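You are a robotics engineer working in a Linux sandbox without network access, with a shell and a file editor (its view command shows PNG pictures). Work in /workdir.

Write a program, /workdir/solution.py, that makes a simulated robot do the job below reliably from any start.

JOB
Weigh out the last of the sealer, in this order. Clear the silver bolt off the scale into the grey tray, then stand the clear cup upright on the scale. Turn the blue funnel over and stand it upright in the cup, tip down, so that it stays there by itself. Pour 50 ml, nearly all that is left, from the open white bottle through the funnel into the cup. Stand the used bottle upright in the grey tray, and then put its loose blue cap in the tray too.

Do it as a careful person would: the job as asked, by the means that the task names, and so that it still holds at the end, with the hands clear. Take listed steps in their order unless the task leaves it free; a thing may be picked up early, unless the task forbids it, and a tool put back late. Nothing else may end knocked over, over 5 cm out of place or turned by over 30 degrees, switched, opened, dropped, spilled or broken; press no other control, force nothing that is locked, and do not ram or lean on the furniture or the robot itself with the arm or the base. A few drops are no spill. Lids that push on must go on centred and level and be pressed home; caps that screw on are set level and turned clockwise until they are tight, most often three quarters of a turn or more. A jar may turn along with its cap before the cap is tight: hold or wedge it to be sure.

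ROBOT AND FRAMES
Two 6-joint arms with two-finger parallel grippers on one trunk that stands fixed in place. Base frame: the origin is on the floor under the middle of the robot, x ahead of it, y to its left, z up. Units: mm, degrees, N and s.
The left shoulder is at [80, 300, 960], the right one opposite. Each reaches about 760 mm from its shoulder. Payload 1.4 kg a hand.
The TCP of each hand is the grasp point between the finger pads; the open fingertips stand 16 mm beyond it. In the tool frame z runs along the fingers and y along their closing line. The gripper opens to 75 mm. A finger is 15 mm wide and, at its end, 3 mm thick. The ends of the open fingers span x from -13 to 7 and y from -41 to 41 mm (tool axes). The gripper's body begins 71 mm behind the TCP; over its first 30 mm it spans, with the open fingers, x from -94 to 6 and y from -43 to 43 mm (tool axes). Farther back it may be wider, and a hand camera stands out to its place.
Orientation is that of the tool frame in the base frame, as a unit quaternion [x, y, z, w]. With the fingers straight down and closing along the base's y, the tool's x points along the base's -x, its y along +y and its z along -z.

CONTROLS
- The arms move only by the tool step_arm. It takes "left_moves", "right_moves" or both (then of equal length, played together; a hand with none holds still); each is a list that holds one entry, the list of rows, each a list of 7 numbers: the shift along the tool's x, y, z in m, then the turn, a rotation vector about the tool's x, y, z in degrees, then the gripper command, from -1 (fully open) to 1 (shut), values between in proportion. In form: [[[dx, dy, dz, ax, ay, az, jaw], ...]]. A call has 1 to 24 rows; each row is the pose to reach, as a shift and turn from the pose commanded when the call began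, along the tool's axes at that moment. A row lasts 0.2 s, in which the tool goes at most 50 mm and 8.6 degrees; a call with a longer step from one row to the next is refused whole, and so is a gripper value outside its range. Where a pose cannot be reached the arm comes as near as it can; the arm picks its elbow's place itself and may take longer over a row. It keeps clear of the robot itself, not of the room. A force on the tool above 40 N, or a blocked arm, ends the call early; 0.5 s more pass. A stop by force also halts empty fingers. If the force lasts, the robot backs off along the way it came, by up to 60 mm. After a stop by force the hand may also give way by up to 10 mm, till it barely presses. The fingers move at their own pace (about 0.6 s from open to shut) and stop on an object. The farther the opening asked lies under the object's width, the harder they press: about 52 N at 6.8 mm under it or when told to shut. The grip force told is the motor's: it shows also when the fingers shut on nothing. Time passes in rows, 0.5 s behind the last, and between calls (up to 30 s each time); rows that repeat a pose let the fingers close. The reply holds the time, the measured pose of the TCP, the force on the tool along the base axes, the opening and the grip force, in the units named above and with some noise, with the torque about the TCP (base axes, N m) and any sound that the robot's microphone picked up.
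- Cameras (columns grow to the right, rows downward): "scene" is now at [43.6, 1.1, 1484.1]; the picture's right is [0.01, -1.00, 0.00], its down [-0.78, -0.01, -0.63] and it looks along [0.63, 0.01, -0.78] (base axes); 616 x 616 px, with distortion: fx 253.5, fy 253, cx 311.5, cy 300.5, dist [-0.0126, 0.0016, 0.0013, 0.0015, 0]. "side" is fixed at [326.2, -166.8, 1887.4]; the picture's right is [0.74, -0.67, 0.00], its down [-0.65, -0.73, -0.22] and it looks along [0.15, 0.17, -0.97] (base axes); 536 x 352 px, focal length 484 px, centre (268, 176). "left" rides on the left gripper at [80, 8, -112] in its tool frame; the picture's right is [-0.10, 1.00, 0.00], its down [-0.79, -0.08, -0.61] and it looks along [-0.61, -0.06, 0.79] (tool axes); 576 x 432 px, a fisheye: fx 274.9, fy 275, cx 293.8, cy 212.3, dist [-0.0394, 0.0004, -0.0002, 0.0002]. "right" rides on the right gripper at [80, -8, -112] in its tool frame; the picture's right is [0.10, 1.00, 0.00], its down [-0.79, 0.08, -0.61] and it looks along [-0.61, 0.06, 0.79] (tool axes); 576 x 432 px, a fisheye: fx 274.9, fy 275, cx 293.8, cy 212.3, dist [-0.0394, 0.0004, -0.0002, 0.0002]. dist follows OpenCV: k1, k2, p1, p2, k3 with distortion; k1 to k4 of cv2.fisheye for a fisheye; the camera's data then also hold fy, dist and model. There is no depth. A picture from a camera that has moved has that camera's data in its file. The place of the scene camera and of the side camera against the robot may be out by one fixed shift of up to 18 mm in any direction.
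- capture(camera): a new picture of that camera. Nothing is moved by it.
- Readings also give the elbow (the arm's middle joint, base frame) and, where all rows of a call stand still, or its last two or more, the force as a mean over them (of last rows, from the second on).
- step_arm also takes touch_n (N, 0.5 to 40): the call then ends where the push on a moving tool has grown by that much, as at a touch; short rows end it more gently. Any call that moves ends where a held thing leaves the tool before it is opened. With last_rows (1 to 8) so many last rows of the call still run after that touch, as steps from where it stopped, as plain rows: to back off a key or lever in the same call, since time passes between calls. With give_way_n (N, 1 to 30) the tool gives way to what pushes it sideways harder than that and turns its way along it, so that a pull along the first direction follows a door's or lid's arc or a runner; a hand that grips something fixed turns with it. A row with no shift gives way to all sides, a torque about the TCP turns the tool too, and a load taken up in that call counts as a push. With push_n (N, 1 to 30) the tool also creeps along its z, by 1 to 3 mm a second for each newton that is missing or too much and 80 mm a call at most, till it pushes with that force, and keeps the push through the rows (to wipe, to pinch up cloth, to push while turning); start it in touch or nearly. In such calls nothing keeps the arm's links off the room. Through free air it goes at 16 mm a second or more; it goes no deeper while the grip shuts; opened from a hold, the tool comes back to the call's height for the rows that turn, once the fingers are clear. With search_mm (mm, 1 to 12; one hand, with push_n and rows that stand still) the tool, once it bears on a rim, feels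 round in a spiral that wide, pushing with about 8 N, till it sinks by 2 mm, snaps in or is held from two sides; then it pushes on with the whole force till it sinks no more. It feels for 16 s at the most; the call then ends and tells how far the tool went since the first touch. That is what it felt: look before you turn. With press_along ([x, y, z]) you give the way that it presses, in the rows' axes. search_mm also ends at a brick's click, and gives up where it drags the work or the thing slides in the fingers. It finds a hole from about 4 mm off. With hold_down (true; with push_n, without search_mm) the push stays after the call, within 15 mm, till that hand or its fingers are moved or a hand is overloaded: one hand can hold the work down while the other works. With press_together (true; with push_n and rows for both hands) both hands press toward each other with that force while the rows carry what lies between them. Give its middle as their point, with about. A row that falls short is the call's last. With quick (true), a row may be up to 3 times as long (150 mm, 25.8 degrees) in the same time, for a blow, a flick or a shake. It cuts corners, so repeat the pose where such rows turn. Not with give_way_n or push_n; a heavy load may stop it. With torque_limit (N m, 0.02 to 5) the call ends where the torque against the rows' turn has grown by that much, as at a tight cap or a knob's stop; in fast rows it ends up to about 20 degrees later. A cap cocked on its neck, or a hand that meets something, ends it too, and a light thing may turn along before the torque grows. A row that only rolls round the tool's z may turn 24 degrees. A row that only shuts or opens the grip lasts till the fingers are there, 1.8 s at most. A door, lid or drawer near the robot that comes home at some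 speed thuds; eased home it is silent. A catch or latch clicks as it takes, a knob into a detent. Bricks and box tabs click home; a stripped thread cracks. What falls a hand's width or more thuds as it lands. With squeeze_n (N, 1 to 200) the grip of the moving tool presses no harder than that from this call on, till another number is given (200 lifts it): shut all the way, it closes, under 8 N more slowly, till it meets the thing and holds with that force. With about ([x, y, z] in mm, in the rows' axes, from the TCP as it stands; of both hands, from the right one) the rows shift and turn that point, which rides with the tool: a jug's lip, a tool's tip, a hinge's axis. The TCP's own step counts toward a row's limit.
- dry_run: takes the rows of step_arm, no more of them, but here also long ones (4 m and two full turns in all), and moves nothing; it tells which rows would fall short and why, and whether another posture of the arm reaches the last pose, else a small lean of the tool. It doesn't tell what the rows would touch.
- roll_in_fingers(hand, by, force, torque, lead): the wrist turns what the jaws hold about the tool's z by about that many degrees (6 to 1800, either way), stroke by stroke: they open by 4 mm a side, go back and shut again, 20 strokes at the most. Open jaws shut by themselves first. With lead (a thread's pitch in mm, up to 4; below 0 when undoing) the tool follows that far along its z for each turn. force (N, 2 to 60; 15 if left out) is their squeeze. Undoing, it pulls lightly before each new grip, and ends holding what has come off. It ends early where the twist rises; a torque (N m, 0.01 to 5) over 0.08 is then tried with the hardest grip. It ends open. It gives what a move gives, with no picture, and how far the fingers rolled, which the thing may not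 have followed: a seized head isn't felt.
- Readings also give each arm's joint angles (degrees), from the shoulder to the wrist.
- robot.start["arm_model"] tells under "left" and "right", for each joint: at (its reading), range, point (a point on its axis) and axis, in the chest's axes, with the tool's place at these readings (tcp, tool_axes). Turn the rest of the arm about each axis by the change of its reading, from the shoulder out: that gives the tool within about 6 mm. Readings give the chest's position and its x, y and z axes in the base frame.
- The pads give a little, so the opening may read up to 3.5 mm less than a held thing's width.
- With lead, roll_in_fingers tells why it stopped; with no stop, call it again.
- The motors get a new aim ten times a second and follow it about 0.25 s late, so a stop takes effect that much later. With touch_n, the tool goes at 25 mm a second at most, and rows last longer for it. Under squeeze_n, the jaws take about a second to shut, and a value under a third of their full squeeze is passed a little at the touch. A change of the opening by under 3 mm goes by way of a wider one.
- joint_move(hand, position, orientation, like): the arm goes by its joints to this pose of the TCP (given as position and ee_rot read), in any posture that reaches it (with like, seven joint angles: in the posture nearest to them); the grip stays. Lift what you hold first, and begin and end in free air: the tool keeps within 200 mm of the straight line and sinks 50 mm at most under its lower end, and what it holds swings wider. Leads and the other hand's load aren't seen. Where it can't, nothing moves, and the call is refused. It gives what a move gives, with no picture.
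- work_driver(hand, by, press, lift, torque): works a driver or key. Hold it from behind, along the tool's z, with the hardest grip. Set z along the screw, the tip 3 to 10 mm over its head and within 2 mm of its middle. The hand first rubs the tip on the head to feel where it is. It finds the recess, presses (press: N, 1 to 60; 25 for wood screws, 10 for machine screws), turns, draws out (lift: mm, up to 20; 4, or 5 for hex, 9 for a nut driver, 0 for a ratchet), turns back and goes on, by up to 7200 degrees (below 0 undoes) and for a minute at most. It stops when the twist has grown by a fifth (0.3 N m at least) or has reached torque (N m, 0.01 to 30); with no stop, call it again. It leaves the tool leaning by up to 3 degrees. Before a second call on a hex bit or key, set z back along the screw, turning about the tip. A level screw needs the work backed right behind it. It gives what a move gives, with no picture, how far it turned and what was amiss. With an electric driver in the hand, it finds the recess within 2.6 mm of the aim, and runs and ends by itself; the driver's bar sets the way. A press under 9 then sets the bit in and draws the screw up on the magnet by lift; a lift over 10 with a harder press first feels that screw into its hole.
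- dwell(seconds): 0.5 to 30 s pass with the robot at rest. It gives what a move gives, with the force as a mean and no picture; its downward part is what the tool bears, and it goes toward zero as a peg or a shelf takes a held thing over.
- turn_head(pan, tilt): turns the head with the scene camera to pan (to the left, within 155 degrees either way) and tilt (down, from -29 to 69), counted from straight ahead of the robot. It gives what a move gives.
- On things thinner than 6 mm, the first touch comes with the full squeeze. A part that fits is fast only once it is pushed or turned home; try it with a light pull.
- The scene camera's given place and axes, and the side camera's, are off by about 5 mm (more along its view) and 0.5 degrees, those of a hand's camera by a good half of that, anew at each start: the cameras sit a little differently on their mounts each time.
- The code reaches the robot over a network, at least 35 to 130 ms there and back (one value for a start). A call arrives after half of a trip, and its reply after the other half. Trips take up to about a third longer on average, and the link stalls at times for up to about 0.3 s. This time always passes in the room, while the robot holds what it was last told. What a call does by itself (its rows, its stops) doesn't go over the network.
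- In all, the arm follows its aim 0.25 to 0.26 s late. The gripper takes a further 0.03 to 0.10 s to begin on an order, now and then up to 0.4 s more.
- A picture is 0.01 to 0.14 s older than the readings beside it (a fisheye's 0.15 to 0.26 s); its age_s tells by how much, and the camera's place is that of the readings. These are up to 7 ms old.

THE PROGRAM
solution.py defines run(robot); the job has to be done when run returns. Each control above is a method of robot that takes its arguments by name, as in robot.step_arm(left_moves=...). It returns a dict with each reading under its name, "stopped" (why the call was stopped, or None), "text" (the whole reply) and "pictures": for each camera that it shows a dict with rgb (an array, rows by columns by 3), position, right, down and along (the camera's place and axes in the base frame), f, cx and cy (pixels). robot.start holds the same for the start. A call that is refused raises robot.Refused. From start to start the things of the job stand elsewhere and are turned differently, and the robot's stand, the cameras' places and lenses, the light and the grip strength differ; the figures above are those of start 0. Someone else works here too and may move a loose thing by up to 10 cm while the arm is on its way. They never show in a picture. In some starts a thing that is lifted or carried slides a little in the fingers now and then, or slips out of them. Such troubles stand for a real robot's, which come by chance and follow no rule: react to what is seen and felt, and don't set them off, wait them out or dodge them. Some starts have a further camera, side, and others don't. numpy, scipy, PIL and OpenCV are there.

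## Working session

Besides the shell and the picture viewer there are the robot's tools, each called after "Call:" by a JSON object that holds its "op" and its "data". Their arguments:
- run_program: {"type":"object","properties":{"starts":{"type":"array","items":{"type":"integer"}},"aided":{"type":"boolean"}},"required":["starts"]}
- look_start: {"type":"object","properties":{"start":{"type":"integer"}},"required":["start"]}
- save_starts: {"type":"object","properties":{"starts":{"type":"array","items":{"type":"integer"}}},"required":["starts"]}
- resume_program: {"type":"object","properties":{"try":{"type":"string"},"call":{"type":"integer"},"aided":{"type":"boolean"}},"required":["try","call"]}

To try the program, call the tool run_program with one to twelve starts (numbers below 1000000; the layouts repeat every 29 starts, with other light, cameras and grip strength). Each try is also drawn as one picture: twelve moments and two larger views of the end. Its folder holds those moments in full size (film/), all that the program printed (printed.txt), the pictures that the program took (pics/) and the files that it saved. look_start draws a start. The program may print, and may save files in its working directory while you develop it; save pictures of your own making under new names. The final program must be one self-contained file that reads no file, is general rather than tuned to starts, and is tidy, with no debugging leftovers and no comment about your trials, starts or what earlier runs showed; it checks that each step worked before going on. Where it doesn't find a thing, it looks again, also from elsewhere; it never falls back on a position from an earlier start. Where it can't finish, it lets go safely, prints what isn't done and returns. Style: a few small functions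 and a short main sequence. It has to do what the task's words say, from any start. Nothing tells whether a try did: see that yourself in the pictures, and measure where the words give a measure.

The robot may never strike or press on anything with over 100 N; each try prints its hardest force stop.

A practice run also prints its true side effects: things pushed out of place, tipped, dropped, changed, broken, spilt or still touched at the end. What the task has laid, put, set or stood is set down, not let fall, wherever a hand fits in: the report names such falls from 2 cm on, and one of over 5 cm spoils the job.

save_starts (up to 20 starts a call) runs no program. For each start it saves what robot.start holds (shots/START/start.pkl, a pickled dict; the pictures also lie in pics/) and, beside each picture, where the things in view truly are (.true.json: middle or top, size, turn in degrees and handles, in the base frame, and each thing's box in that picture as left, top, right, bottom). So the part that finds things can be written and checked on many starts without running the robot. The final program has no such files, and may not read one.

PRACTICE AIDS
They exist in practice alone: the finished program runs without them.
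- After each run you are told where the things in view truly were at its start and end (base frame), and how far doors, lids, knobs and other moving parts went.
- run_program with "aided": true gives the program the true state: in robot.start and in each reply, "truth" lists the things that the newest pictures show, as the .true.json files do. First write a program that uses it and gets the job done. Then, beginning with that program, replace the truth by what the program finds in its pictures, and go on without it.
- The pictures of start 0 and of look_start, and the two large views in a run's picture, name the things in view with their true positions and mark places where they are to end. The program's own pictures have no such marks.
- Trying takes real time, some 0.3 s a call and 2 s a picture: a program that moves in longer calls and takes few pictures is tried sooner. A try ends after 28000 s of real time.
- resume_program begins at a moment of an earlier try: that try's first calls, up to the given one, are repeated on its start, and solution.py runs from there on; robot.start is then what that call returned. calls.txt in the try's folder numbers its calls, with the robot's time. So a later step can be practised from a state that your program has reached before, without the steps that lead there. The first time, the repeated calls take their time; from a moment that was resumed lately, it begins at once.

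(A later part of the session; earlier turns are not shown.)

Call:
{"op": "run_program", "data": {"starts": [116,117,121,122,123,124,125,127,129,131,132,135], "aided": true}}

```text
start 116: the program ran to its end; ended at 461 s after 342 calls; force stops 0; side effects: none; picture: runs/015_start116/film.png
truly, at the start (base frame, mm): bolt middle [585.0, 22.0, 827.0], turned -134.0 degrees; scrap tray middle [646.0, -270.0, 822.0], turned -101.0 degrees; mixing cup middle [460.0, 180.0, 835.0], turned -90.0 degrees; kitchen scale pan top [638.0, 50.0, 818.0], turned -90.0 degrees; funnel middle [600.0, 240.0, 862.0], turned -90.0 degrees; laminate sealer bottle middle [459.0, -245.0, 884.0], turned -52.0 degrees; lid middle [460.0, -30.0, 808.0], turned -90.0 degrees; kitchen scale tare button middle [534.0, -5.0, 819.0], slid to -0.0 (shut 0.0, open 2.0); kitchen scale middle [620.0, 50.0, 809.0], turned -90.0 degrees; thick router burr middle [700.0, 465.0, 833.0], turned -90.0 degrees; burr stand middle [700.0, 480.0, 815.0], turned -90.0 degrees; slim router burr middle [700.0, 495.0, 833.0], turned -90.0 degrees; medium router burr middle [700.0, 525.0, 833.0], turned -90.0 degrees
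truly, at the end (base frame, mm): bolt middle [620.0, -276.0, 813.0], turned -164.0 degrees; scrap tray middle [646.0, -270.0, 822.0], turned -101.0 degrees; mixing cup middle [614.0, 33.0, 853.0], turned -99.0 degrees; kitchen scale pan top [638.0, 50.0, 818.0], turned -90.0 degrees; funnel middle [609.0, 46.0, 884.0], turned 123.0 degrees; laminate sealer bottle middle [669.0, -326.0, 888.0], turned -48.0 degrees; lid middle [637.0, -231.0, 812.0], turned -116.0 degrees
truly, parts that move: kitchen scale tare button slides from 0 (shut) to 2 (open) mm: -0 at the start, -0 to -0 on the way, -0 at the end; toggle clamp lever turns from 0 (shut) to 62 (open) degrees: -0 at the start, -0 to -0 on the way, -0 at the end; toggle clamp arm turns from -1 (shut) to 100 (open) degrees: 0 at the start, 0 to 0 on the way, 0 at the end
[285] poured 50
[342] end cpu 116

start 117: the program ran to its end; ended at 466 s after 348 calls; force stops 0; side effects: none; picture: runs/015_start117/film.png
truly, at the start (base frame, mm): bolt middle [523.0, 47.0, 827.0], turned -81.0 degrees; scrap tray middle [589.0, -175.0, 822.0], turned -94.0 degrees; mixing cup middle [410.0, 180.0, 835.0], turned -90.0 degrees; kitchen scale pan top [588.0, 50.0, 818.0], turned -90.0 degrees; funnel middle [550.0, 240.0, 862.0], turned -90.0 degrees; laminate sealer bottle middle [367.0, -230.0, 884.0], turned -23.0 degrees; lid middle [410.0, -30.0, 808.0], turned -90.0 degrees; toggle clamp lever middle [729.0, -297.0, 917.0], turned to -0.0 degrees (shut 0.0, open 62.0); kitchen scale tare button middle [484.0, -5.0, 819.0], slid to -0.0 (shut 0.0, open 2.0); kitchen scale middle [570.0, 50.0, 809.0], turned -90.0 degrees; burr stand middle [650.0, 480.0, 815.0], turned -90.0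 degrees; slim router burr middle [650.0, 495.0, 833.0], turned -90.0 degrees; medium router burr middle [650.0, 525.0, 833.0], turned -90.0 degrees; toggle clamp arm middle [868.0, -297.0, 916.0], turned to 0.0 degrees (shut -1.0, open 100.0); carbon offcut middle [815.0, -479.0, 911.0], turned -90.0 degrees; black router burr middle [790.0, -19.0, 850.0], turned 0.0 degrees
truly, at the end (base frame, mm): bolt middle [557.0, -206.0, 813.0], turned -102.0 degrees; scrap tray middle [587.0, -181.0, 822.0], turned -94.0 degrees; mixing cup middle [581.0, 42.0, 853.0], turned -99.0 degrees; kitchen scale pan top [588.0, 50.0, 818.0], turned -90.0 degrees; funnel middle [580.0, 57.0, 884.0], turned 120.0 degrees; laminate sealer bottle middle [605.0, -237.0, 888.0], turned -74.0 degrees; lid middle [567.0, -130.0, 812.0], turned -111.0 degrees; thick router burr middle [650.0, 465.0, 833.0], turned -90.0 degrees; slim router burr middle [650.0, 495.0, 833.0], turned -90.0 degrees; toggle clamp lever middle [729.0, -297.0, 917.0], turned to -0.0 degrees (shut 0.0, open 62.0); burr stand middle [650.0, 480.0, 815.0], turned -90.0 degrees; medium router burr middle [650.0, 525.0, 833.0], turned -90.0 degrees; kitchen scale tare button middle [484.0, -5.0, 819.0], slid to -0.0 (shut 0.0, open 2.0); kitchen scale middle [570.0, 50.0, 809.0], turned -90.0 degrees
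truly, parts that move: toggle clamp lever turns from 0 (shut) to 62 (open) degrees: -0 at the start, -0 to -0 on the way, -0 at the end; kitchen scale tare button slides from 0 (shut) to 2 (open) mm: -0 at the start, -0 to -0 on the way, -0 at the end; toggle clamp arm turns from -1 (shut) to 100 (open) degrees: 0 at the start, 0 to 0 on the way, 0 at the end
[290] poured 51
[348] end cpu 126

start 121: the program ran to its end; ended at 449 s after 324 calls; force stops 0; side effects: none; picture: runs/015_start121/film.png
truly, at the start (base frame, mm): bolt middle [571.0, 42.0, 827.0], turned -131.0 degrees; scrap tray middle [574.0, -325.0, 822.0], turned -137.0 degrees; mixing cup middle [410.0, 180.0, 835.0], turned -90.0 degrees; kitchen scale pan top [588.0, 50.0, 818.0], turned -90.0 degrees; funnel middle [550.0, 240.0, 862.0], turned -90.0 degrees; laminate sealer bottle middle [381.0, -127.0, 884.0], turned 118.0 degrees; lid middle [410.0, -30.0, 808.0], turned -90.0 degrees; kitchen scale middle [570.0, 50.0, 809.0], turned -90.0 degrees; kitchen scale tare button middle [484.0, -5.0, 819.0], slid to -0.0 (shut 0.0, open 2.0); burr stand middle [650.0, 480.0, 815.0], turned -90.0 degrees; toggle clamp lever middle [729.0, -297.0, 917.0], turned to -0.0 degrees (shut 0.0, open 62.0); medium router burr middle [650.0, 525.0, 833.0], turned -90.0 degrees; spindle tool middle [790.0, 141.0, 867.0], turned 0.0 degrees
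truly, at the end (base frame, mm): bolt middle [595.0, -343.0, 813.0], turned 133.0 degrees; scrap tray middle [578.0, -322.0, 822.0], turned -137.0 degrees; mixing cup middle [581.0, 39.0, 853.0], turned -100.0 degrees; kitchen scale pan top [588.0, 50.0, 818.0], turned -90.0 degrees; funnel middle [576.0, 53.0, 884.0], turned 129.0 degrees; laminate sealer bottle middle [602.0, -270.0, 888.0], turned 62.0 degrees; lid middle [540.0, -357.0, 812.0], turned -76.0 degrees; toggle clamp lever middle [729.0, -297.0, 917.0], turned to -0.0 degrees (shut 0.0, open 62.0); thick router burr middle [650.0, 465.0, 833.0], turned -90.0 degrees; slim router burr middle [650.0, 495.0, 833.0], turned -90.0 degrees; kitchen scale tare button middle [484.0, -5.0, 819.0], slid to -0.0 (shut 0.0, open 2.0); burr stand middle [650.0, 480.0, 815.0], turned -90.0 degrees; kitchen scale middle [570.0, 50.0, 809.0], turned -90.0 degrees
truly, parts that move: kitchen scale tare button slides from 0 (shut) to 2 (open) mm: -0 at the start, -0 to -0 on the way, -0 at the end; toggle clamp lever turns from 0 (shut) to 62 (open) degrees: -0 at the start, -0 to -0 on the way, -0 at the end; toggle clamp arm turns from -1 (shut) to 100 (open) degrees: 0 at the start, 0 to 0 on the way, 0 at the end
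[271] poured 50
[324] end cpu 115

start 122: the program ran to its end; ended at 462 s after 344 calls; force stops 0; side effects: none; picture: runs/015_start122/film.png
truly, at the start (base frame, mm): bolt middle [559.0, 34.0, 827.0], turned -136.0 degrees; scrap tray middle [629.0, -295.0, 822.0], turned -82.0 degrees; mixing cup middle [410.0, 180.0, 835.0], turned -90.0 degrees; kitchen scale pan top [588.0, 50.0, 818.0], turned -90.0 degrees; funnel middle [550.0, 240.0, 862.0], turned -90.0 degrees; laminate sealer bottle middle [399.0, -225.0, 884.0], turned -59.0 degrees; lid middle [410.0, -30.0, 808.0], turned -90.0 degrees; toggle clamp lever middle [729.0, -297.0, 917.0], turned to -0.0 degrees (shut 0.0, open 62.0); kitchen scale tare button middle [484.0, -5.0, 819.0], slid to -0.0 (shut 0.0, open 2.0); kitchen scale middle [570.0, 50.0, 809.0], turned -90.0 degrees; burr stand middle [650.0, 480.0, 815.0], turned -90.0 degrees; medium router burr middle [650.0, 525.0, 833.0], turned -90.0 degrees; toggle clamp arm middle [868.0, -297.0, 916.0], turned to 0.0 degrees (shut -1.0, open 100.0); carbon offcut middle [815.0, -479.0, 911.0], turned -90.0 degrees; black router burr middle [790.0, -19.0, 850.0], turned 0.0 degrees; spindle tool middle [790.0, 141.0, 867.0], turned 0.0 degrees
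truly, at the end (base frame, mm): bolt middle [613.0, -295.0, 813.0], turned 179.0 degrees; scrap tray middle [629.0, -296.0, 822.0], turned -82.0 degrees; mixing cup middle [581.0, 41.0, 853.0], turned -97.0 degrees; kitchen scale pan top [588.0, 50.0, 818.0], turned -90.0 degrees; funnel middle [579.0, 58.0, 884.0], turned 113.0 degrees; laminate sealer bottle middle [612.0, -354.0, 888.0], turned -108.0 degrees; lid middle [582.0, -252.0, 812.0], turned -124.0 degrees; thick router burr middle [650.0, 465.0, 833.0], turned -90.0 degrees; toggle clamp lever middle [729.0, -297.0, 917.0], turned to -0.0 degrees (shut 0.0, open 62.0); slim router burr middle [650.0, 495.0, 833.0], turned -90.0 degrees; burr stand middle [650.0, 480.0, 815.0], turned -90.0 degrees; medium router burr middle [650.0, 525.0, 833.0], turned -90.0 degrees; kitchen scale tare button middle [484.0, -5.0, 819.0], slid to -0.0 (shut 0.0, open 2.0); kitchen scale middle [570.0, 50.0, 809.0], turned -90.0 degrees
truly, parts that move: toggle clamp lever turns from 0 (shut) to 62 (open) degrees: -0 at the start, -0 to -0 on the way, -0 at the end; kitchen scale tare button slides from 0 (shut) to 2 (open) mm: -0 at the start, -0 to -0 on the way, -0 at the end; toggle clamp arm turns from -1 (shut) to 100 (open) degrees: 0 at the start, 0 to 0 on the way, 0 at the end
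[284] poured 49
[344] end cpu 117

start 123: the program ran to its end; ended at 525 s after 376 calls; force stops 0; side effects: none; picture: runs/015_start123/film.png
truly, at the start (base frame, mm): bolt middle [576.0, 133.0, 827.0], turned -15.0 degrees; scrap tray middle [643.0, -197.0, 822.0], turned 90.0 degrees; mixing cup middle [410.0, 230.0, 835.0], turned -90.0 degrees; kitchen scale pan top [588.0, 100.0, 818.0], turned -90.0 degrees; funnel middle [550.0, 290.0, 862.0], turned -90.0 degrees; laminate sealer bottle middle [502.0, -66.0, 884.0], turned -98.0 degrees; lid middle [410.0, 20.0, 808.0], turned -90.0 degrees; kitchen scale tare button middle [484.0, 45.0, 819.0], slid to -0.0 (shut 0.0, open 2.0); toggle clamp lever middle [729.0, -247.0, 917.0], turned to -0.0 degrees (shut 0.0, open 62.0); kitchen scale middle [570.0, 100.0, 809.0], turned -90.0 degrees; thick router burr middle [650.0, 515.0, 833.0], turned -90.0 degrees; burr stand middle [650.0, 530.0, 815.0], turned -90.0 degrees; medium router burr middle [650.0, 575.0, 833.0], turned -90.0 degrees; carbon offcut middle [815.0, -429.0, 911.0], turned -90.0 degrees
truly, at the end (base frame, mm): bolt middle [620.0, -198.0, 811.0], turned -7.0 degrees; scrap tray middle [642.0, -197.0, 822.0], turned 90.0 degrees; mixing cup middle [570.0, 84.0, 853.0], turned -102.0 degrees; kitchen scale pan top [588.0, 100.0, 818.0], turned -90.0 degrees; funnel middle [569.0, 93.0, 884.0], turned 105.0 degrees; laminate sealer bottle middle [623.0, -247.0, 888.0], turned -121.0 degrees; lid middle [628.0, -147.0, 812.0], turned -115.0 degrees; kitchen scale tare button middle [484.0, 45.0, 819.0], slid to -0.0 (shut 0.0, open 2.0); kitchen scale middle [570.0, 100.0, 809.0], turned -90.0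 degrees; toggle clamp lever middle [729.0, -247.0, 917.0], turned to -0.0 degrees (shut 0.0, open 62.0); thick router burr middle [650.0, 515.0, 833.0], turned -90.0 degrees
truly, parts that move: kitchen scale tare button slides from 0 (shut) to 2 (open) mm: -0 at the start, -0 to -0 on the way, -0 at the end; toggle clamp lever turns from 0 (shut) to 62 (open) degrees: -0 at the start, -0 to -0 on the way, -0 at the end; toggle clamp arm turns from -1 (shut) to 100 (open) degrees: 0 at the start, 0 to 0 on the way, 0 at the end
[324] poured 50
[376] end cpu 131

start 124: the program ran to its end; ended at 461 s after 329 calls; force stops 0; side effects: none; picture: runs/015_start124/film.png
truly, at the start (base frame, mm): bolt middle [604.0, 54.0, 827.0], turned -170.0 degrees; scrap tray middle [599.0, -242.0, 822.0], turned 13.0 degrees; mixing cup middle [410.0, 180.0, 835.0], turned -90.0 degrees; kitchen scale pan top [588.0, 50.0, 818.0], turned -90.0 degrees; funnel middle [550.0, 240.0, 862.0], turned -90.0 degrees; laminate sealer bottle middle [405.0, -145.0, 884.0], turned 171.0 degrees; lid middle [410.0, -30.0, 808.0], turned -90.0 degrees; thick router burr middle [650.0, 465.0, 833.0], turned -90.0 degrees; kitchen scale middle [570.0, 50.0, 809.0], turned -90.0 degrees; kitchen scale tare button middle [484.0, -5.0, 819.0], slid to -0.0 (shut 0.0, open 2.0); burr stand middle [650.0, 480.0, 815.0], turned -90.0 degrees; toggle clamp lever middle [729.0, -297.0, 917.0], turned to -0.0 degrees (shut 0.0, open 62.0); medium router burr middle [650.0, 525.0, 833.0], turned -90.0 degrees; spindle tool middle [790.0, 141.0, 867.0], turned 0.0 degrees
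truly, at the end (base frame, mm): bolt middle [618.0, -266.0, 813.0], turned 122.0 degrees; scrap tray middle [599.0, -242.0, 822.0], turned 13.0 degrees; mixing cup middle [582.0, 40.0, 853.0], turned -97.0 degrees; kitchen scale pan top [588.0, 50.0, 818.0], turned -90.0 degrees; funnel middle [575.0, 53.0, 884.0], turned 132.0 degrees; laminate sealer bottle middle [644.0, -208.0, 888.0], turned 154.0 degrees; lid middle [550.0, -265.0, 812.0], turned -109.0 degrees; toggle clamp lever middle [729.0, -297.0, 917.0], turned to -0.0 degrees (shut 0.0, open 62.0); thick router burr middle [650.0, 465.0, 833.0], turned -90.0 degrees; slim router burr middle [650.0, 495.0, 833.0], turned -90.0 degrees; burr stand middle [650.0, 480.0, 815.0], turned -90.0 degrees; medium router burr middle [650.0, 525.0, 833.0], turned -90.0 degrees; kitchen scale tare button middle [484.0, -5.0, 819.0], slid to -0.0 (shut 0.0, open 2.0)
truly, parts that move: kitchen scale tare button slides from 0 (shut) to 2 (open) mm: -0 at the start, -0 to -0 on the way, -0 at the end; toggle clamp lever turns from 0 (shut) to 62 (open) degrees: -0 at the start, -0 to -0 on the way, -0 at the end; toggle clamp arm turns from -1 (shut) to 100 (open) degrees: 0 at the start, 0 to 0 on the way, 0 at the end
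[273] poured 50
[329] end cpu 103

start 125: the program ran to its end; ended at 783 s after 511 calls; force stops 0; side effects: none; picture: runs/015_start125/film.png
truly, at the start (base frame, mm): bolt middle [633.0, 158.0, 827.0], turned -157.0 degrees; scrap tray middle [611.0, -277.0, 822.0], turned 94.0 degrees; mixing cup middle [410.0, 230.0, 835.0], turned -90.0 degrees; kitchen scale pan top [588.0, 100.0, 818.0], turned -90.0 degrees; funnel middle [550.0, 290.0, 862.0], turned -90.0 degrees; laminate sealer bottle middle [460.0, -193.0, 884.0], turned 6.0 degrees; lid middle [410.0, 20.0, 808.0], turned -90.0 degrees; kitchen scale tare button middle [484.0, 45.0, 819.0], slid to -0.0 (shut 0.0, open 2.0); kitchen scale middle [570.0, 100.0, 809.0], turned -90.0 degrees; toggle clamp lever middle [729.0, -247.0, 917.0], turned to -0.0 degrees (shut 0.0, open 62.0); thick router burr middle [650.0, 515.0, 833.0], turned -90.0 degrees; burr stand middle [650.0, 530.0, 815.0], turned -90.0 degrees; slim router burr middle [650.0, 545.0, 833.0], turned -90.0 degrees; medium router burr middle [650.0, 575.0, 833.0], turned -90.0 degrees
truly, at the end (base frame, mm): bolt middle [589.0, -304.0, 810.0], turned 87.0 degrees; scrap tray middle [610.0, -279.0, 822.0], turned 94.0 degrees; mixing cup middle [572.0, 86.0, 853.0], turned -101.0 degrees; kitchen scale pan top [588.0, 100.0, 818.0], turned -90.0 degrees; funnel middle [566.0, 97.0, 884.0], turned 134.0 degrees; laminate sealer bottle middle [641.0, -317.0, 888.0], turned 4.0 degrees; lid middle [591.0, -232.0, 812.0], turned -111.0 degrees; kitchen scale tare button middle [484.0, 45.0, 819.0], slid to -0.0 (shut 0.0, open 2.0); toggle clamp lever middle [729.0, -247.0, 917.0], turned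 to -0.0 degrees (shut 0.0, open 62.0); kitchen scale middle [570.0, 100.0, 809.0], turned -90.0 degrees; thick router burr middle [650.0, 515.0, 833.0], turned -90.0 degrees
truly, parts that move: kitchen scale tare button slides from 0 (shut) to 2 (open) mm: -0 at the start, -0 to -0 on the way, -0 at the end; toggle clamp lever turns from 0 (shut) to 62 (open) degrees: -0 at the start, -0 to -0 on the way, -0 at the end; toggle clamp arm turns from -1 (shut) to 100 (open) degrees: 0 at the start, 0 to 0 on the way, 0 at the end
[60] Trouble: the right hand missed the bolt
[96] Trouble: the right hand missed the bolt
[131] Trouble: the bolt is out of sight
[137] SOUND ['heard: thud']
[161] Trouble: the right hand missed the bolt
[458] poured 50
[511] end cpu 253

start 127: the program ran to its end; ended at 495 s after 350 calls; force stops 0; side effects: none; picture: runs/015_start127/film.png
truly, at the start (base frame, mm): bolt middle [523.0, -54.0, 827.0], turned -36.0 degrees; scrap tray middle [628.0, -330.0, 822.0], turned 96.0 degrees; mixing cup middle [410.0, 130.0, 835.0], turned -90.0 degrees; kitchen scale pan top [588.0, 0.0, 818.0], turned -90.0 degrees; funnel middle [550.0, 190.0, 862.0], turned -90.0 degrees; laminate sealer bottle middle [455.0, -174.0, 884.0], turned -92.0 degrees; lid middle [410.0, -80.0, 808.0], turned -90.0 degrees; kitchen scale tare button middle [484.0, -55.0, 819.0], slid to -0.0 (shut 0.0, open 2.0); burr stand middle [650.0, 430.0, 815.0], turned -90.0 degrees; slim router burr middle [650.0, 445.0, 833.0], turned -90.0 degrees; toggle clamp lever middle [729.0, -347.0, 917.0], turned to -0.0 degrees (shut 0.0, open 62.0); kitchen scale middle [570.0, 0.0, 809.0], turned -90.0 degrees; spindle tool middle [790.0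, 91.0, 867.0], turned 0.0 degrees
truly, at the end (base frame, mm): bolt middle [620.0, -334.0, 813.0], turned -5.0 degrees; scrap tray middle [627.0, -330.0, 822.0], turned 96.0 degrees; mixing cup middle [584.0, -5.0, 853.0], turned -95.0 degrees; kitchen scale pan top [588.0, 0.0, 818.0], turned -90.0 degrees; funnel middle [583.0, 9.0, 884.0], turned 110.0 degrees; laminate sealer bottle middle [610.0, -386.0, 888.0], turned -118.0 degrees; lid middle [595.0, -285.0, 812.0], turned -105.0 degrees; thick router burr middle [650.0, 415.0, 833.0], turned -90.0 degrees; kitchen scale tare button middle [484.0, -55.0, 819.0], slid to -0.0 (shut 0.0, open 2.0); slim router burr middle [650.0, 445.0, 833.0], turned -90.0 degrees; toggle clamp lever middle [729.0, -347.0, 917.0], turned to -0.0 degrees (shut 0.0, open 62.0); burr stand middle [650.0, 430.0, 815.0], turned -90.0 degrees; medium router burr middle [650.0, 475.0, 833.0], turned -90.0 degrees
truly, parts that move: kitchen scale tare button slides from 0 (shut) to 2 (open) mm: -0 at the start, -0 to -0 on the way, -0 at the end; toggle clamp lever turns from 0 (shut) to 62 (open) degrees: -0 at the start, -0 to -0 on the way, -0 at the end; toggle clamp arm turns from -1 (shut) to 100 (open) degrees: 0 at the start, 0 to 0 on the way, 0 at the end
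[298] poured 50
[350] end cpu 120

start 129: the program ran to its end; ended at 467 s after 338 calls; force stops 0; side effects: none; picture: runs/015_start129/film.png
truly, at the start (base frame, mm): bolt middle [583.0, 60.0, 827.0], turned -50.0 degrees; scrap tray middle [591.0, -228.0, 822.0], turned 93.0 degrees; mixing cup middle [410.0, 230.0, 835.0], turned -90.0 degrees; kitchen scale pan top [588.0, 100.0, 818.0], turned -90.0 degrees; funnel middle [550.0, 290.0, 862.0], turned -90.0 degrees; laminate sealer bottle middle [367.0, -123.0, 884.0], turned 74.0 degrees; lid middle [410.0, 20.0, 808.0], turned -90.0 degrees; kitchen scale tare button middle [484.0, 45.0, 819.0], slid to -0.0 (shut 0.0, open 2.0); toggle clamp lever middle [729.0, -247.0, 917.0], turned to -0.0 degrees (shut 0.0, open 62.0); kitchen scale middle [570.0, 100.0, 809.0], turned -90.0 degrees; burr stand middle [650.0, 530.0, 815.0], turned -90.0 degrees; medium router burr middle [650.0, 575.0, 833.0], turned -90.0 degrees; carbon offcut middle [815.0, -429.0, 911.0], turned -90.0 degrees
truly, at the end (base frame, mm): bolt middle [564.0, -207.0, 813.0], turned -74.0 degrees; scrap tray middle [591.0, -229.0, 822.0], turned 93.0 degrees; mixing cup middle [571.0, 84.0, 853.0], turned -101.0 degrees; kitchen scale pan top [588.0, 100.0, 818.0], turned -90.0 degrees; funnel middle [569.0, 100.0, 884.0], turned 136.0 degrees; laminate sealer bottle middle [614.0, -176.0, 888.0], turned 27.0 degrees; lid middle [582.0, -273.0, 812.0], turned -143.0 degrees; kitchen scale tare button middle [484.0, 45.0, 819.0], slid to -0.0 (shut 0.0, open 2.0); kitchen scale middle [570.0, 100.0, 809.0], turned -90.0 degrees; toggle clamp lever middle [729.0, -247.0, 917.0], turned to -0.0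 degrees (shut 0.0, open 62.0); thick router burr middle [650.0, 515.0, 833.0], turned -90.0 degrees
truly, parts that move: kitchen scale tare button slides from 0 (shut) to 2 (open) mm: -0 at the start, -0 to -0 on the way, -0 at the end; toggle clamp lever turns from 0 (shut) to 62 (open) degrees: -0 at the start, -0 to -0 on the way, -0 at the end; toggle clamp arm turns from -1 (shut) to 100 (open) degrees: 0 at the start, 0 to 0 on the way, 0 at the end
[279] poured 51
[338] end cpu 113

start 131: the program ran to its end; ended at 485 s after 357 calls; force stops 0; side effects: none; picture: runs/015_start131/film.png
truly, at the start (base frame, mm): bolt middle [516.0, 18.0, 827.0], turned 46.0 degrees; scrap tray middle [576.0, -317.0, 822.0], turned -69.0 degrees; mixing cup middle [360.0, 180.0, 835.0], turned -90.0 degrees; kitchen scale pan top [538.0, 50.0, 818.0], turned -90.0 degrees; funnel middle [500.0, 240.0, 862.0], turned -90.0 degrees; laminate sealer bottle middle [426.0, -253.0, 884.0], turned 3.0 degrees; lid middle [360.0, -30.0, 808.0], turned -90.0 degrees; thick router burr middle [600.0, 465.0, 833.0], turned -90.0 degrees; burr stand middle [600.0, 480.0, 815.0], turned -90.0 degrees; kitchen scale middle [520.0, 50.0, 809.0], turned -90.0 degrees; slim router burr middle [600.0, 495.0, 833.0], turned -90.0 degrees; medium router burr middle [600.0, 525.0, 833.0], turned -90.0 degrees; kitchen scale tare button middle [434.0, -5.0, 819.0], slid to -0.0 (shut 0.0, open 2.0); spindle tool middle [740.0, 141.0, 867.0], turned 0.0 degrees; toggle clamp lever middle [679.0, -297.0, 917.0], turned to -0.0 degrees (shut 0.0, open 62.0)
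truly, at the end (base frame, mm): bolt middle [558.0, -327.0, 813.0], turned 12.0 degrees; scrap tray middle [579.0, -318.0, 822.0], turned -69.0 degrees; mixing cup middle [537.0, 45.0, 853.0], turned -96.0 degrees; kitchen scale pan top [538.0, 50.0, 818.0], turned -90.0 degrees; funnel middle [535.0, 60.0, 884.0], turned 111.0 degrees; laminate sealer bottle middle [571.0, -378.0, 888.0], turned -47.0 degrees; lid middle [534.0, -281.0, 812.0], turned -99.0 degrees; toggle clamp lever middle [679.0, -297.0, 917.0], turned to -0.0 degrees (shut 0.0, open 62.0); thick router burr middle [600.0, 465.0, 833.0], turned -90.0 degrees; slim router burr middle [600.0, 495.0, 833.0], turned -90.0 degrees; burr stand middle [600.0, 480.0, 815.0], turned -90.0 degrees; medium router burr middle [600.0, 525.0, 833.0], turned -90.0 degrees; kitchen scale middle [520.0, 50.0, 809.0], turned -90.0 degrees; kitchen scale tare button middle [434.0, -5.0, 819.0], slid to -0.0 (shut 0.0, open 2.0)
truly, parts that move: kitchen scale tare button slides from 0 (shut) to 2 (open) mm: -0 at the start, -0 to -0 on the way, -0 at the end; toggle clamp lever turns from 0 (shut) to 62 (open) degrees: -0 at the start, -0 to -0 on the way, -0 at the end; toggle clamp arm turns from -1 (shut) to 100 (open) degrees: 0 at the start, 0 to 0 on the way, 0 at the end
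[296] poured 50
[357] end cpu 128

start 132: the program ran to its end; ended at 560 s after 390 calls; force stops 0; side effects: none; picture: runs/015_start132/film.png
truly, at the start (base frame, mm): bolt middle [537.0, 142.0, 827.0], turned 155.0 degrees; scrap tray middle [556.0, -255.0, 822.0], turned -93.0 degrees; mixing cup middle [410.0, 230.0, 835.0], turned -90.0 degrees; kitchen scale pan top [588.0, 100.0, 818.0], turned -90.0 degrees; funnel middle [550.0, 290.0, 862.0], turned -90.0 degrees; laminate sealer bottle middle [439.0, -78.0, 884.0], turned -43.0 degrees; lid middle [410.0, 20.0, 808.0], turned -90.0 degrees; kitchen scale tare button middle [484.0, 45.0, 819.0], slid to -0.0 (shut 0.0, open 2.0); toggle clamp lever middle [729.0, -247.0, 917.0], turned to -0.0 degrees (shut 0.0, open 62.0); kitchen scale middle [570.0, 100.0, 809.0], turned -90.0 degrees; thick router burr middle [650.0, 515.0, 833.0], turned -90.0 degrees; burr stand middle [650.0, 530.0, 815.0], turned -90.0 degrees; slim router burr middle [650.0, 545.0, 833.0], turned -90.0 degrees; medium router burr middle [650.0, 575.0, 833.0], turned -90.0 degrees; carbon offcut middle [815.0, -429.0, 911.0], turned -90.0 degrees
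truly, at the end (base frame, mm): bolt middle [570.0, -259.0, 813.0], turned -175.0 degrees; scrap tray middle [557.0, -256.0, 822.0], turned -93.0 degrees; mixing cup middle [567.0, 83.0, 853.0], turned -101.0 degrees; kitchen scale pan top [588.0, 100.0, 818.0], turned -90.0 degrees; funnel middle [562.0, 93.0, 884.0], turned 134.0 degrees; laminate sealer bottle middle [582.0, -311.0, 888.0], turned -75.0 degrees; lid middle [543.0, -216.0, 812.0], turned -123.0 degrees; kitchen scale tare button middle [484.0, 45.0, 819.0], slid to -0.0 (shut 0.0, open 2.0); kitchen scale middle [570.0, 100.0, 809.0], turned -90.0 degrees; toggle clamp lever middle [729.0, -247.0, 917.0], turned to -0.0 degrees (shut 0.0, open 62.0); thick router burr middle [650.0, 515.0, 833.0], turned -90.0 degrees
truly, parts that move: kitchen scale tare button slides from 0 (shut) to 2 (open) mm: -0 at the start, -0 to -0 on the way, -0 at the end; toggle clamp lever turns from 0 (shut) to 62 (open) degrees: -0 at the start, -0 to -0 on the way, -0 at the end; toggle clamp arm turns from -1 (shut) to 100 (open) degrees: 0 at the start, 0 to 0 on the way, 0 at the end
[339] poured 51
[390] end cpu 132

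start 135: the program ran to its end; ended at 507 s after 377 calls; force stops 0; side effects: none; picture: runs/015_start135/film.png
truly, at the start (base frame, mm): bolt middle [640.0, 114.0, 827.0], turned 35.0 degrees; scrap tray middle [602.0, -156.0, 822.0], turned -172.0 degrees; mixing cup middle [410.0, 180.0, 835.0], turned -90.0 degrees; kitchen scale pan top [588.0, 50.0, 818.0], turned -90.0 degrees; funnel middle [550.0, 240.0, 862.0], turned -90.0 degrees; laminate sealer bottle middle [397.0, -137.0, 884.0], turned 103.0 degrees; lid middle [410.0, -30.0, 808.0], turned -90.0 degrees; kitchen scale middle [570.0, 50.0, 809.0], turned -90.0 degrees; kitchen scale tare button middle [484.0, -5.0, 819.0], slid to -0.0 (shut 0.0, open 2.0); burr stand middle [650.0, 480.0, 815.0], turned -90.0 degrees; toggle clamp lever middle [729.0, -297.0, 917.0], turned to -0.0 degrees (shut 0.0, open 62.0); medium router burr middle [650.0, 525.0, 833.0], turned -90.0 degrees; spindle tool middle [790.0, 141.0, 867.0], turned 0.0 degrees
truly, at the end (base frame, mm): bolt middle [642.0, -173.0, 813.0], turned 9.0 degrees; scrap tray middle [601.0, -154.0, 822.0], turned -172.0 degrees; mixing cup middle [579.0, 41.0, 853.0], turned -98.0 degrees; kitchen scale pan top [588.0, 50.0, 818.0], turned -90.0 degrees; funnel middle [575.0, 55.0, 884.0], turned 119.0 degrees; laminate sealer bottle middle [634.0, -125.0, 888.0], turned 93.0 degrees; lid middle [549.0, -169.0, 812.0], turned -115.0 degrees; toggle clamp lever middle [729.0, -297.0, 917.0], turned to -0.0 degrees (shut 0.0, open 62.0); burr stand middle [650.0, 480.0, 815.0], turned -90.0 degrees; kitchen scale tare button middle [484.0, -5.0, 819.0], slid to -0.0 (shut 0.0, open 2.0); kitchen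 scale middle [570.0, 50.0, 809.0], turned -90.0 degrees
truly, parts that move: kitchen scale tare button slides from 0 (shut) to 2 (open) mm: -0 at the start, -0 to -0 on the way, -0 at the end; toggle clamp lever turns from 0 (shut) to 62 (open) degrees: -0 at the start, -0 to -0 on the way, -0 at the end; toggle clamp arm turns from -1 (shut) to 100 (open) degrees: 0 at the start, 0 to 0 on the way, 0 at the end
[324] poured 50
[377] end cpu 119
```

```bash
cd /workdir/dev; awk -F'[][]' '$2<=215' ../runs/015_start125/trace.txt | grep -v moved | cut -c1-230
```

```text
[4] locate scale 1 50 0.62 [0. 0. 0.] False
[4] locate funnel 1 50 0.76 [ 1.2 -4.5  0.5] False
[4] locate bottle 1 50 0.54 [-3.5  7.2  0. ] False
[4] locate tray 1 50 0.60 [-15.2   9.7   0.5] False
[4] locate cap 1 50 0.82 [1.5 2.4 0. ] False
[4] locate cup 1 50 0.88 [ 1.7 -3.3  0. ] False
[8] locate tray 3 9 0.63 [-7.1  0.2  0.5] False
[8] locate bolt 3 4 0.43 [-9.7  4.7 -0.5] 19
[9] == clear_bolt cpu 15
[12] locate bolt 1 9 0.70 [ 4.3 -0.3 -0.5] 1
[12] look l err [-11.9   2.1  -1.3] [ 4.2  2.5 -3. ] gap 36.0 sca 0.82/0.4 (0 0 0); fun 0.76/1.0 (2 1 1); bol 0.35/1.0 (4 0 -0)
[15] locate bolt 1 9 0.76 [ 1.2 -1.  -0.5] -2
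[15] look l err [-12.4  -0.2  -4.1] [ 4.   2.2 -3.2] gap 36.0 sca 0.80/0.4 (0 0 0); fun 0.74/1.0 (1 1 1); bol 0.48/1.0 (1 -1 -0)
[18] look l err [-12.4  -0.9  -3.5] [ 4.1  2.1 -3.3] gap 36.0 sca 0.68/0.5 (0 0 0); fun 0.69/1.0 (1 1 1); bol 0.36/1.0 (1 -1 -0)
[21] look l err [-12.3  -1.3  -4.3] [ 4.1  2.1 -3.2] gap 36.0 sca 0.68/0.4 (0 0 0); fun 0.63/0.8 (1 1 1); bol 0.23/1.0 (1 -1 -0)
[26] settle () 5 [ 1.5 -2.   1.7] [-0.3 -0.6 -0.1]
[29]       true bolt [629. 159. 853.] tilt 1 yaw -156.0
[30]       true bolt [540.  65. 883.] tilt 1 yaw 153.0
[32] look l err [-7.9  3.  -8. ] [ 4.8 -0.  -2.4] gap 8.5 sca 0.60/0.8 (0 0 0); tra 0.60/1.0 (-7 -0 1); fun 0.73/0.2 (2 0 1); bot 0.64/1.0 (-1 2 0); cap 0.83/0.5 (0 1 0); bol 0.13/0.2 (1 -1 -1)
[33]       true bolt [537.  62. 885.] tilt 1 yaw 152.0
[34]       true bolt [538.  61. 841.] tilt 1 yaw 152.0
[35]       true bolt [538.  62. 838.] tilt 1 yaw 152.0
[36] settle (2,) 3 [-1.  -1.4 -0.1] [ 0.1  0.1 -0. ]
[37]       true bolt [537.  61. 827.] tilt 1 yaw 152.0
[42] locate bolt 1 9 0.89 [-1.4  0.4 -0.5] -2
[42] look l err [-8.1  2.4 -7.1] [ 4.8 -0.2 -2.6] gap 20.5 sca 0.65/0.9 (0 0 0); tra 0.67/0.9 (-7 -2 1); fun 0.68/0.3 (1 -1 1); bot 0.64/1.0 (-1 1 0); cap 0.83/1.0 (0 -0 0); bol 0.52/1.0 (-2 -0 -0)
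[47] locate bolt 1 9 0.86 [-1.6 -3.4 -0.5] 4
[47] look r err [-13.3  -1.3   7.2] [ 1.1 -3.1 -0.2] gap 75.1 sca 0.83/1.0 (0 0 0); fun 0.75/0.7 (1 -0 1); cap 0.87/0.3 (0 -0 0); cup 0.81/1.0 (0 0 0); bol 0.28/1.0 (-2 -3 -0)
[50] look r err [-13.5  -0.7   7.7] [ 1.  -3.2 -0.1] gap 75.1 sca 0.79/0.9 (0 0 0); fun 0.69/0.5 (1 0 1); cap 0.76/1.0 (-0 0 0); cup 0.52/1.0 (-0 1 0); bol 0.25/1.0 (-2 -3 -0)
[53] look r err [-13.   -1.9   7.3] [ 0.9 -3.2 -0.1] gap 75.1 sca 0.68/0.9 (0 0 0); fun 0.66/0.2 (1 0 1); cap 0.75/0.6 (-0 1 0); cup 0.56/1.0 (-0 1 0); bol 0.26/1.0 (-2 -3 -0)
[58] settle () 5 [1.8 2.1 3.1] [ 0.5 -0.8  0.3]
[59]       true bolt [511.  73. 828.] tilt 2 yaw 151.0
[60] Trouble: the right hand missed the bolt
[66]       true bolt [510.  73. 827.] tilt 0 yaw 151.0
[67]       true bolt [503.  67. 827.] tilt 0 yaw 148.0
[72] look l err [-8.9  0.8 -3.7] [ 3.1  1.1 -2.9] gap 75.1 sca 0.69/1.0 (0 0 0); tra 0.75/0.8 (-7 -1 1); fun 0.82/1.0 (1 -0 1); bot 0.65/1.0 (-1 1 0); cap 0.85/1.0 (-0 0 0); cup 0.75/1.0 (-0 1 0); bol 0.23/1.0 (32 -9 -0)
[74] look r err [-15.5  -4.4   6.4] [-0.7 -3.8  0. ] gap 74.9 sca 0.75/1.0 (0 0 0); tra 0.49/1.0 (-7 -1 1); fun 0.63/1.0 (1 0 1); bot 0.52/1.0 (-1 2 0); cap 0.78/1.0 (0 1 0); cup 0.95/1.0 (0 1 0); bol 0.08/1.0 (32 -9 -0)
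[74] locate bolt 3 9 0.48 [ 5.3 -1.6 -0.5] 185
[74] == clear_bolt cpu 44
[77] locate bolt 1 9 0.50 [ 0.3 -2.6 -0.5] 179
[77] look r err [-13.1  -0.5   7.3] [ 1.2 -3.  -0.3] gap 74.9 sca 0.82/1.0 (0 0 0); fun 0.76/1.0 (1 0 1); cap 0.86/0.4 (-0 0 0); cup 0.93/1.0 (0 1 0); bol 0.19/1.0 (0 -3 -0)
[80] locate bolt 1 9 0.50 [ 1.1 -3.8 -0.5] 203
[80] look r err [-12.2  -1.    7.1] [ 1.1 -3.1 -0.3] gap 74.9 sca 0.78/0.9 (0 0 0); fun 0.65/0.8 (1 1 1); cap 0.75/1.0 (-0 0 0); cup 0.64/0.7 (0 1 0); bol 0.22/1.0 (1 -4 -0)
[83] locate bolt 1 9 0.48 [-1.9 -3.6 -0.5] 11
[83] look r err [-12.9  -0.2   5.6] [ 1.  -3.2 -0.1] gap 74.9 sca 0.76/1.0 (0 0 0); fun 0.78/1.0 (1 1 1); cap 0.80/1.0 (-1 0 0); cup 0.72/0.9 (-0 1 0); bol 0.32/1.0 (-2 -3 -0)
[86] look r err [-10.7  -2.    6.3] [ 1.  -3.2 -0.3] gap 74.9 sca 0.79/1.0 (0 0 0); fun 0.75/0.8 (1 1 1); cap 0.76/1.0 (-1 1 0); cup 0.80/0.3 (0 1 0); bol 0.33/1.0 (-2 -3 -0)
[89] look r err [-10.5  -2.3   5.9] [ 1.  -3.1 -0.3] gap 74.9 sca 0.69/0.9 (0 0 0); fun 0.72/0.6 (1 1 1); cap 0.74/1.0 (-1 1 0); cup 0.80/0.2 (0 1 0); bol 0.31/1.0 (-2 -3 -0)
[94] settle () 5 [2.1 1.2 3.1] [ 0.5 -0.4  0.1]
[95]       true bolt [512.  42. 827.] tilt 0 yaw 114.0
[96] Trouble: the right hand missed the bolt
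[108] look l err [-9.2  1.4 -3.3] [ 3.2  1.1 -2.8] gap 75.1 sca 0.70/1.0 (0 0 0); tra 0.77/0.8 (-7 -1 1); fun 0.81/1.0 (2 0 1); bot 0.65/1.0 (-1 2 0); cap 0.86/1.0 (-0 1 0); cup 0.76/1.0 (0 1 0); bol 0.14/1.0 (-10 21 -0)
[110] look r err [-15.6  -3.9   6.7] [-0.7 -3.7  0.1] gap 74.5 sca 0.78/0.9 (0 0 0); tra 0.50/1.0 (-7 -0 1); fun 0.63/1.0 (2 1 1); bot 0.50/1.0 (-1 2 0); cap 0.76/1.0 (-0 1 0); cup 0.95/1.0 (0 1 0); bol 0.16/1.0 (-10 22 -0)
[110] locate bolt 3 9 0.43 [ 2.4 -4.2 -0.5] 8
[110] == clear_bolt cpu 75
[113] locate bolt 1 9 0.46 [-0.6 -3.2 -0.5] -1
[113] look r err [-15.6   1.4   6.5] [ 1.3 -2.8 -0. ] gap 74.5 sca 0.82/1.0 (0 0 0); tra 0.83/0.3 (-7 -1 1); fun 0.71/0.9 (1 1 1); cap 0.87/0.1 (-1 1 0); cup 0.96/1.0 (0 1 0); bol 0.41/1.0 (-1 -3 -0)
[116] locate bolt 1 9 0.48 [-2.9 -5.4 -0.5] -4
[116] look r err [-15.5   1.4   6.6] [ 1.3 -2.9 -0.1] gap 74.5 sca 0.77/0.8 (0 0 0); tra 0.82/0.2 (-7 -1 1); fun 0.79/0.4 (1 1 1); cap 0.78/0.8 (-0 0 0); cup 0.92/1.0 (0 1 0); bol 0.24/1.0 (-3 -6 -0)
[119] locate bolt 1 9 0.49 [-3.8 -5.6 -0.5] -7
[119] look r err [-16.6   1.9   6.8] [ 1.2 -2.9  0. ] gap 74.5 sca 0.69/0.7 (0 0 0); fun 0.79/0.3 (1 1 1); cap 0.78/0.8 (-0 0 0); cup 0.61/1.0 (0 1 0); bol 0.26/1.0 (-4 -5 -0)
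[122] locate bolt 1 9 0.49 [-2.1 -2.2 -0.5] -4
[122] look r err [-17.7   3.1   4.8] [ 1.4 -2.8 -0.3] gap 74.5 sca 0.78/1.0 (0 0 0); tra 0.77/0.5 (-7 -1 1); fun 0.73/1.0 (2 1 1); cup 0.96/1.0 (1 1 0); bol 0.28/1.0 (-2 -3 -0)
[125] locate bolt 1 9 0.55 [-1.6 -2.7 -0.5] 2
[125] look r err [-16.    2.6   5.9] [ 1.5 -2.9 -0.1] gap 74.5 sca 0.79/0.8 (0 0 0); tra 0.83/0.4 (-7 -2 1); fun 0.73/1.0 (2 1 1); cap 0.86/0.5 (-0 -0 0); cup 0.89/0.8 (1 1 0); bol 0.44/1.0 (-2 -3 -0)
[128] locate bolt 1 9 0.51 [-1.7 -6.7 -0.5] 212
[128] look r err [-17.3   3.3   5.9] [ 1.3 -2.9  0. ] gap 74.5 sca 0.69/0.8 (0 0 0); tra 0.83/0.3 (-7 -1 1); fun 0.72/1.0 (2 1 1); cap 0.88/0.4 (-0 -0 0); cup 0.72/0.6 (1 1 0); bol 0.26/1.0 (-2 -6 -0)
[129]       true bolt [480.  42. 926.] tilt 11 yaw 82.0
[131] locate bolt 1 9 0.26 [  1.9  57.6 -99.5] 8
[131] look r err [-19.9   5.2   4.5] [ 1.6 -2.6 -0. ] gap 56.9 sca 0.73/1.0 (0 0 0); tra 0.65/0.7 (-7 -1 1); fun 0.71/0.7 (2 1 1); bot 0.60/1.0 (-1 2 0); bol 0.06/1.0 (29 -6 -99)
[131] Trouble: the bolt is out of sight
[137]       true bolt [519.  45. 824.] tilt 119 yaw 116.0
[137] SOUND ['heard: thud']
[143] look l err [-9.1  1.4 -2.9] [ 3.1  1.  -2.8] gap 75.1 sca 0.67/1.0 (0 0 0); tra 0.75/0.8 (-7 -2 1); fun 0.82/1.0 (2 0 1); bot 0.65/1.0 (-1 2 0); cap 0.83/1.0 (-0 -0 0); cup 0.75/1.0 (1 1 0); bol 0.20/1.0 (-10 -10 3)
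[145] look r err [-17.3  -3.4   7.1] [-0.7 -3.7 -0.2] gap 74.9 sca 0.79/1.0 (0 0 0); tra 0.44/1.0 (-7 -1 1); fun 0.63/1.0 (2 1 1); bot 0.52/1.0 (-1 2 0); cap 0.74/1.0 (-0 0 0); cup 0.95/1.0 (1 1 0); bol 0.35/1.0 (-10 -9 3)
[145] locate bolt 3 9 0.52 [ 5.1 -1.4  2.5] -8
[145] == clear_bolt cpu 121
[148] locate bolt 1 9 0.69 [-1.9  0.6  2.5] -5
[148] look r err [-17.5   2.5   6.4] [ 1.4 -2.8 -0.3] gap 74.9 sca 0.82/1.0 (0 0 0); tra 0.84/0.4 (-7 -2 1); fun 0.73/1.0 (2 1 1); cup 0.93/0.9 (1 1 0); bol 0.31/1.0 (-2 0 3)
[151] locate bolt 1 9 0.66 [-1.9 -0.6  2.5] -2
[151] look r err [-16.4   1.9   6.6] [ 1.5 -2.8 -0.1] gap 74.9 sca 0.77/0.9 (0 0 0); tra 0.86/0.4 (-7 -2 1); fun 0.73/1.0 (2 1 1); cap 0.89/0.3 (-0 -0 0); cup 0.90/0.7 (1 0 0); bol 0.36/1.0 (-2 -1 3)
[154] look r err [-17.7   2.8   6.6] [ 1.3 -2.7  0. ] gap 74.9 sca 0.61/0.8 (0 0 0); tra 0.70/0.3 (-7 -2 1); fun 0.71/0.9 (2 1 1); cap 0.90/0.3 (-0 -0 0); cup 0.66/0.5 (1 1 0); bol 0.36/1.0 (-2 -0 3)
[159] settle () 5 [2.2 1.3 3.2] [ 0.3 -0.5 -0. ]
[160]       true bolt [505.  70. 825.] tilt 120 yaw 114.0
[161] Trouble: the right hand missed the bolt
[168]       true bolt [497.  65. 824.] tilt 119 yaw 109.0
[173] look l err [-9.   1.7 -2.7] [ 3.2  1.  -2.9] gap 75.1 sca 0.69/1.0 (0 0 0); tra 0.75/0.8 (-7 -2 1); fun 0.82/1.0 (2 -0 1); bot 0.65/1.0 (-2 2 0); cap 0.85/1.0 (-0 -0 0); cup 0.74/1.0 (1 1 0); bol 0.15/1.0 (20 -21 3)
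[175] look r err [-17.8  -3.6   7. ] [-0.7 -3.8 -0.3] gap 74.5 sca 0.77/0.9 (0 0 0); tra 0.53/1.0 (-6 -2 1); fun 0.63/1.0 (2 0 1); bot 0.52/1.0 (-2 2 0); cap 0.71/1.0 (-0 0 0); cup 0.94/1.0 (1 1 0); bol 0.04/1.0 (20 -20 3)
[175] locate bolt 3 9 0.38 [ 1.9 -0.3  2.5] 182
[175] == clear_bolt cpu 147
[178] locate bolt 1 9 0.43 [-0.1 -2.3  2.5] 182
[178] look r err [-17.5   3.    6.4] [ 1.4 -2.9 -0.2] gap 74.5 sca 0.74/1.0 (0 0 0); tra 0.84/0.4 (-6 -2 1); fun 0.75/1.0 (2 0 1); cup 0.95/1.0 (1 1 0); bol 0.29/1.0 (-0 -3 3)
[181] locate bolt 1 9 0.56 [-2.1 -2.6  2.5] 185
[181] look r err [-16.3   2.    6.8] [ 1.5 -3.  -0.2] gap 74.5 sca 0.78/0.8 (0 0 0); tra 0.85/0.3 (-6 -3 1); fun 0.73/0.8 (3 1 1); cap 0.86/0.5 (-0 -0 0); cup 0.91/1.0 (1 0 0); bol 0.23/1.0 (-2 -3 3)
[184] look r err [-17.5   2.6   6.6] [ 1.4 -2.8 -0. ] gap 74.5 sca 0.68/0.7 (0 0 0); tra 0.73/0.2 (-7 -2 1); fun 0.63/0.6 (3 1 1); cap 0.85/0.5 (-0 -0 0); cup 0.65/0.8 (1 0 0); bol 0.21/1.0 (-2 -2 3)
[189] settle () 5 [2.8 1.5 3.5] [ 0.5 -0.8  0. ]
[192]       true bolt [491.  62. 846.] tilt 118 yaw 109.0
[193]       true bolt [ 585. -304.  896.] tilt 111 yaw 88.0
[194]       true bolt [ 583. -304.  871.] tilt 111 yaw 88.0
[196] look r err [-17.9  -5.9   9.2] [-0.4 -3.6 -0.2] gap 56.5 sca 0.93/0.2 (0 0 0); tra 0.83/0.9 (-2 -5 1); bot 0.42/0.1 (-2 2 0); bol 0.12/0.8 (-4 -5 4)
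[197]       true bolt [ 587. -303.  868.] tilt 111 yaw 88.0
[198]       true bolt [ 589. -303.  820.] tilt 112 yaw 88.0
[199]       true bolt [ 586. -303.  815.] tilt 111 yaw 88.0
[201] settle (2,) 4 [-0.7 -0.9 -1.2] [ 0.   0.3 -0.2]
[202]       true bolt [ 591. -303.  812.] tilt 112 yaw 88.0
[203]       true bolt [ 590. -305.  810.] tilt 119 yaw 87.0
[203]       true scrap tray [ 612. -281.  822.] tilt 0 yaw 94.0
[207] locate bolt 1 1 0.67 [ 2.5 -0.2  1. ] 3
[207] look r err [-17.9   0.    9.1] [-0.6 -3.5 -0.3] gap 68.6 sca 0.88/0.3 (0 0 0); tra 0.78/0.9 (-2 -2 1); bot 0.65/0.3 (-2 1 0); bol 0.21/1.0 (2 -0 1)
[210] == stand_cup cpu 167
[213] look l err [-8.9  4.7 -3.7] [ 4.3  0.9 -2.4] gap 75.1 sca 0.67/0.9 (0 0 0); tra 0.71/0.7 (-2 -2 1); fun 0.82/0.9 (2 0 1); bot 0.60/1.0 (-2 1 0); cap 0.83/1.0 (-0 -1 0); cup 0.84/1.0 (0 1 0); bol 0.06/0.7 (2 -0 1)
```

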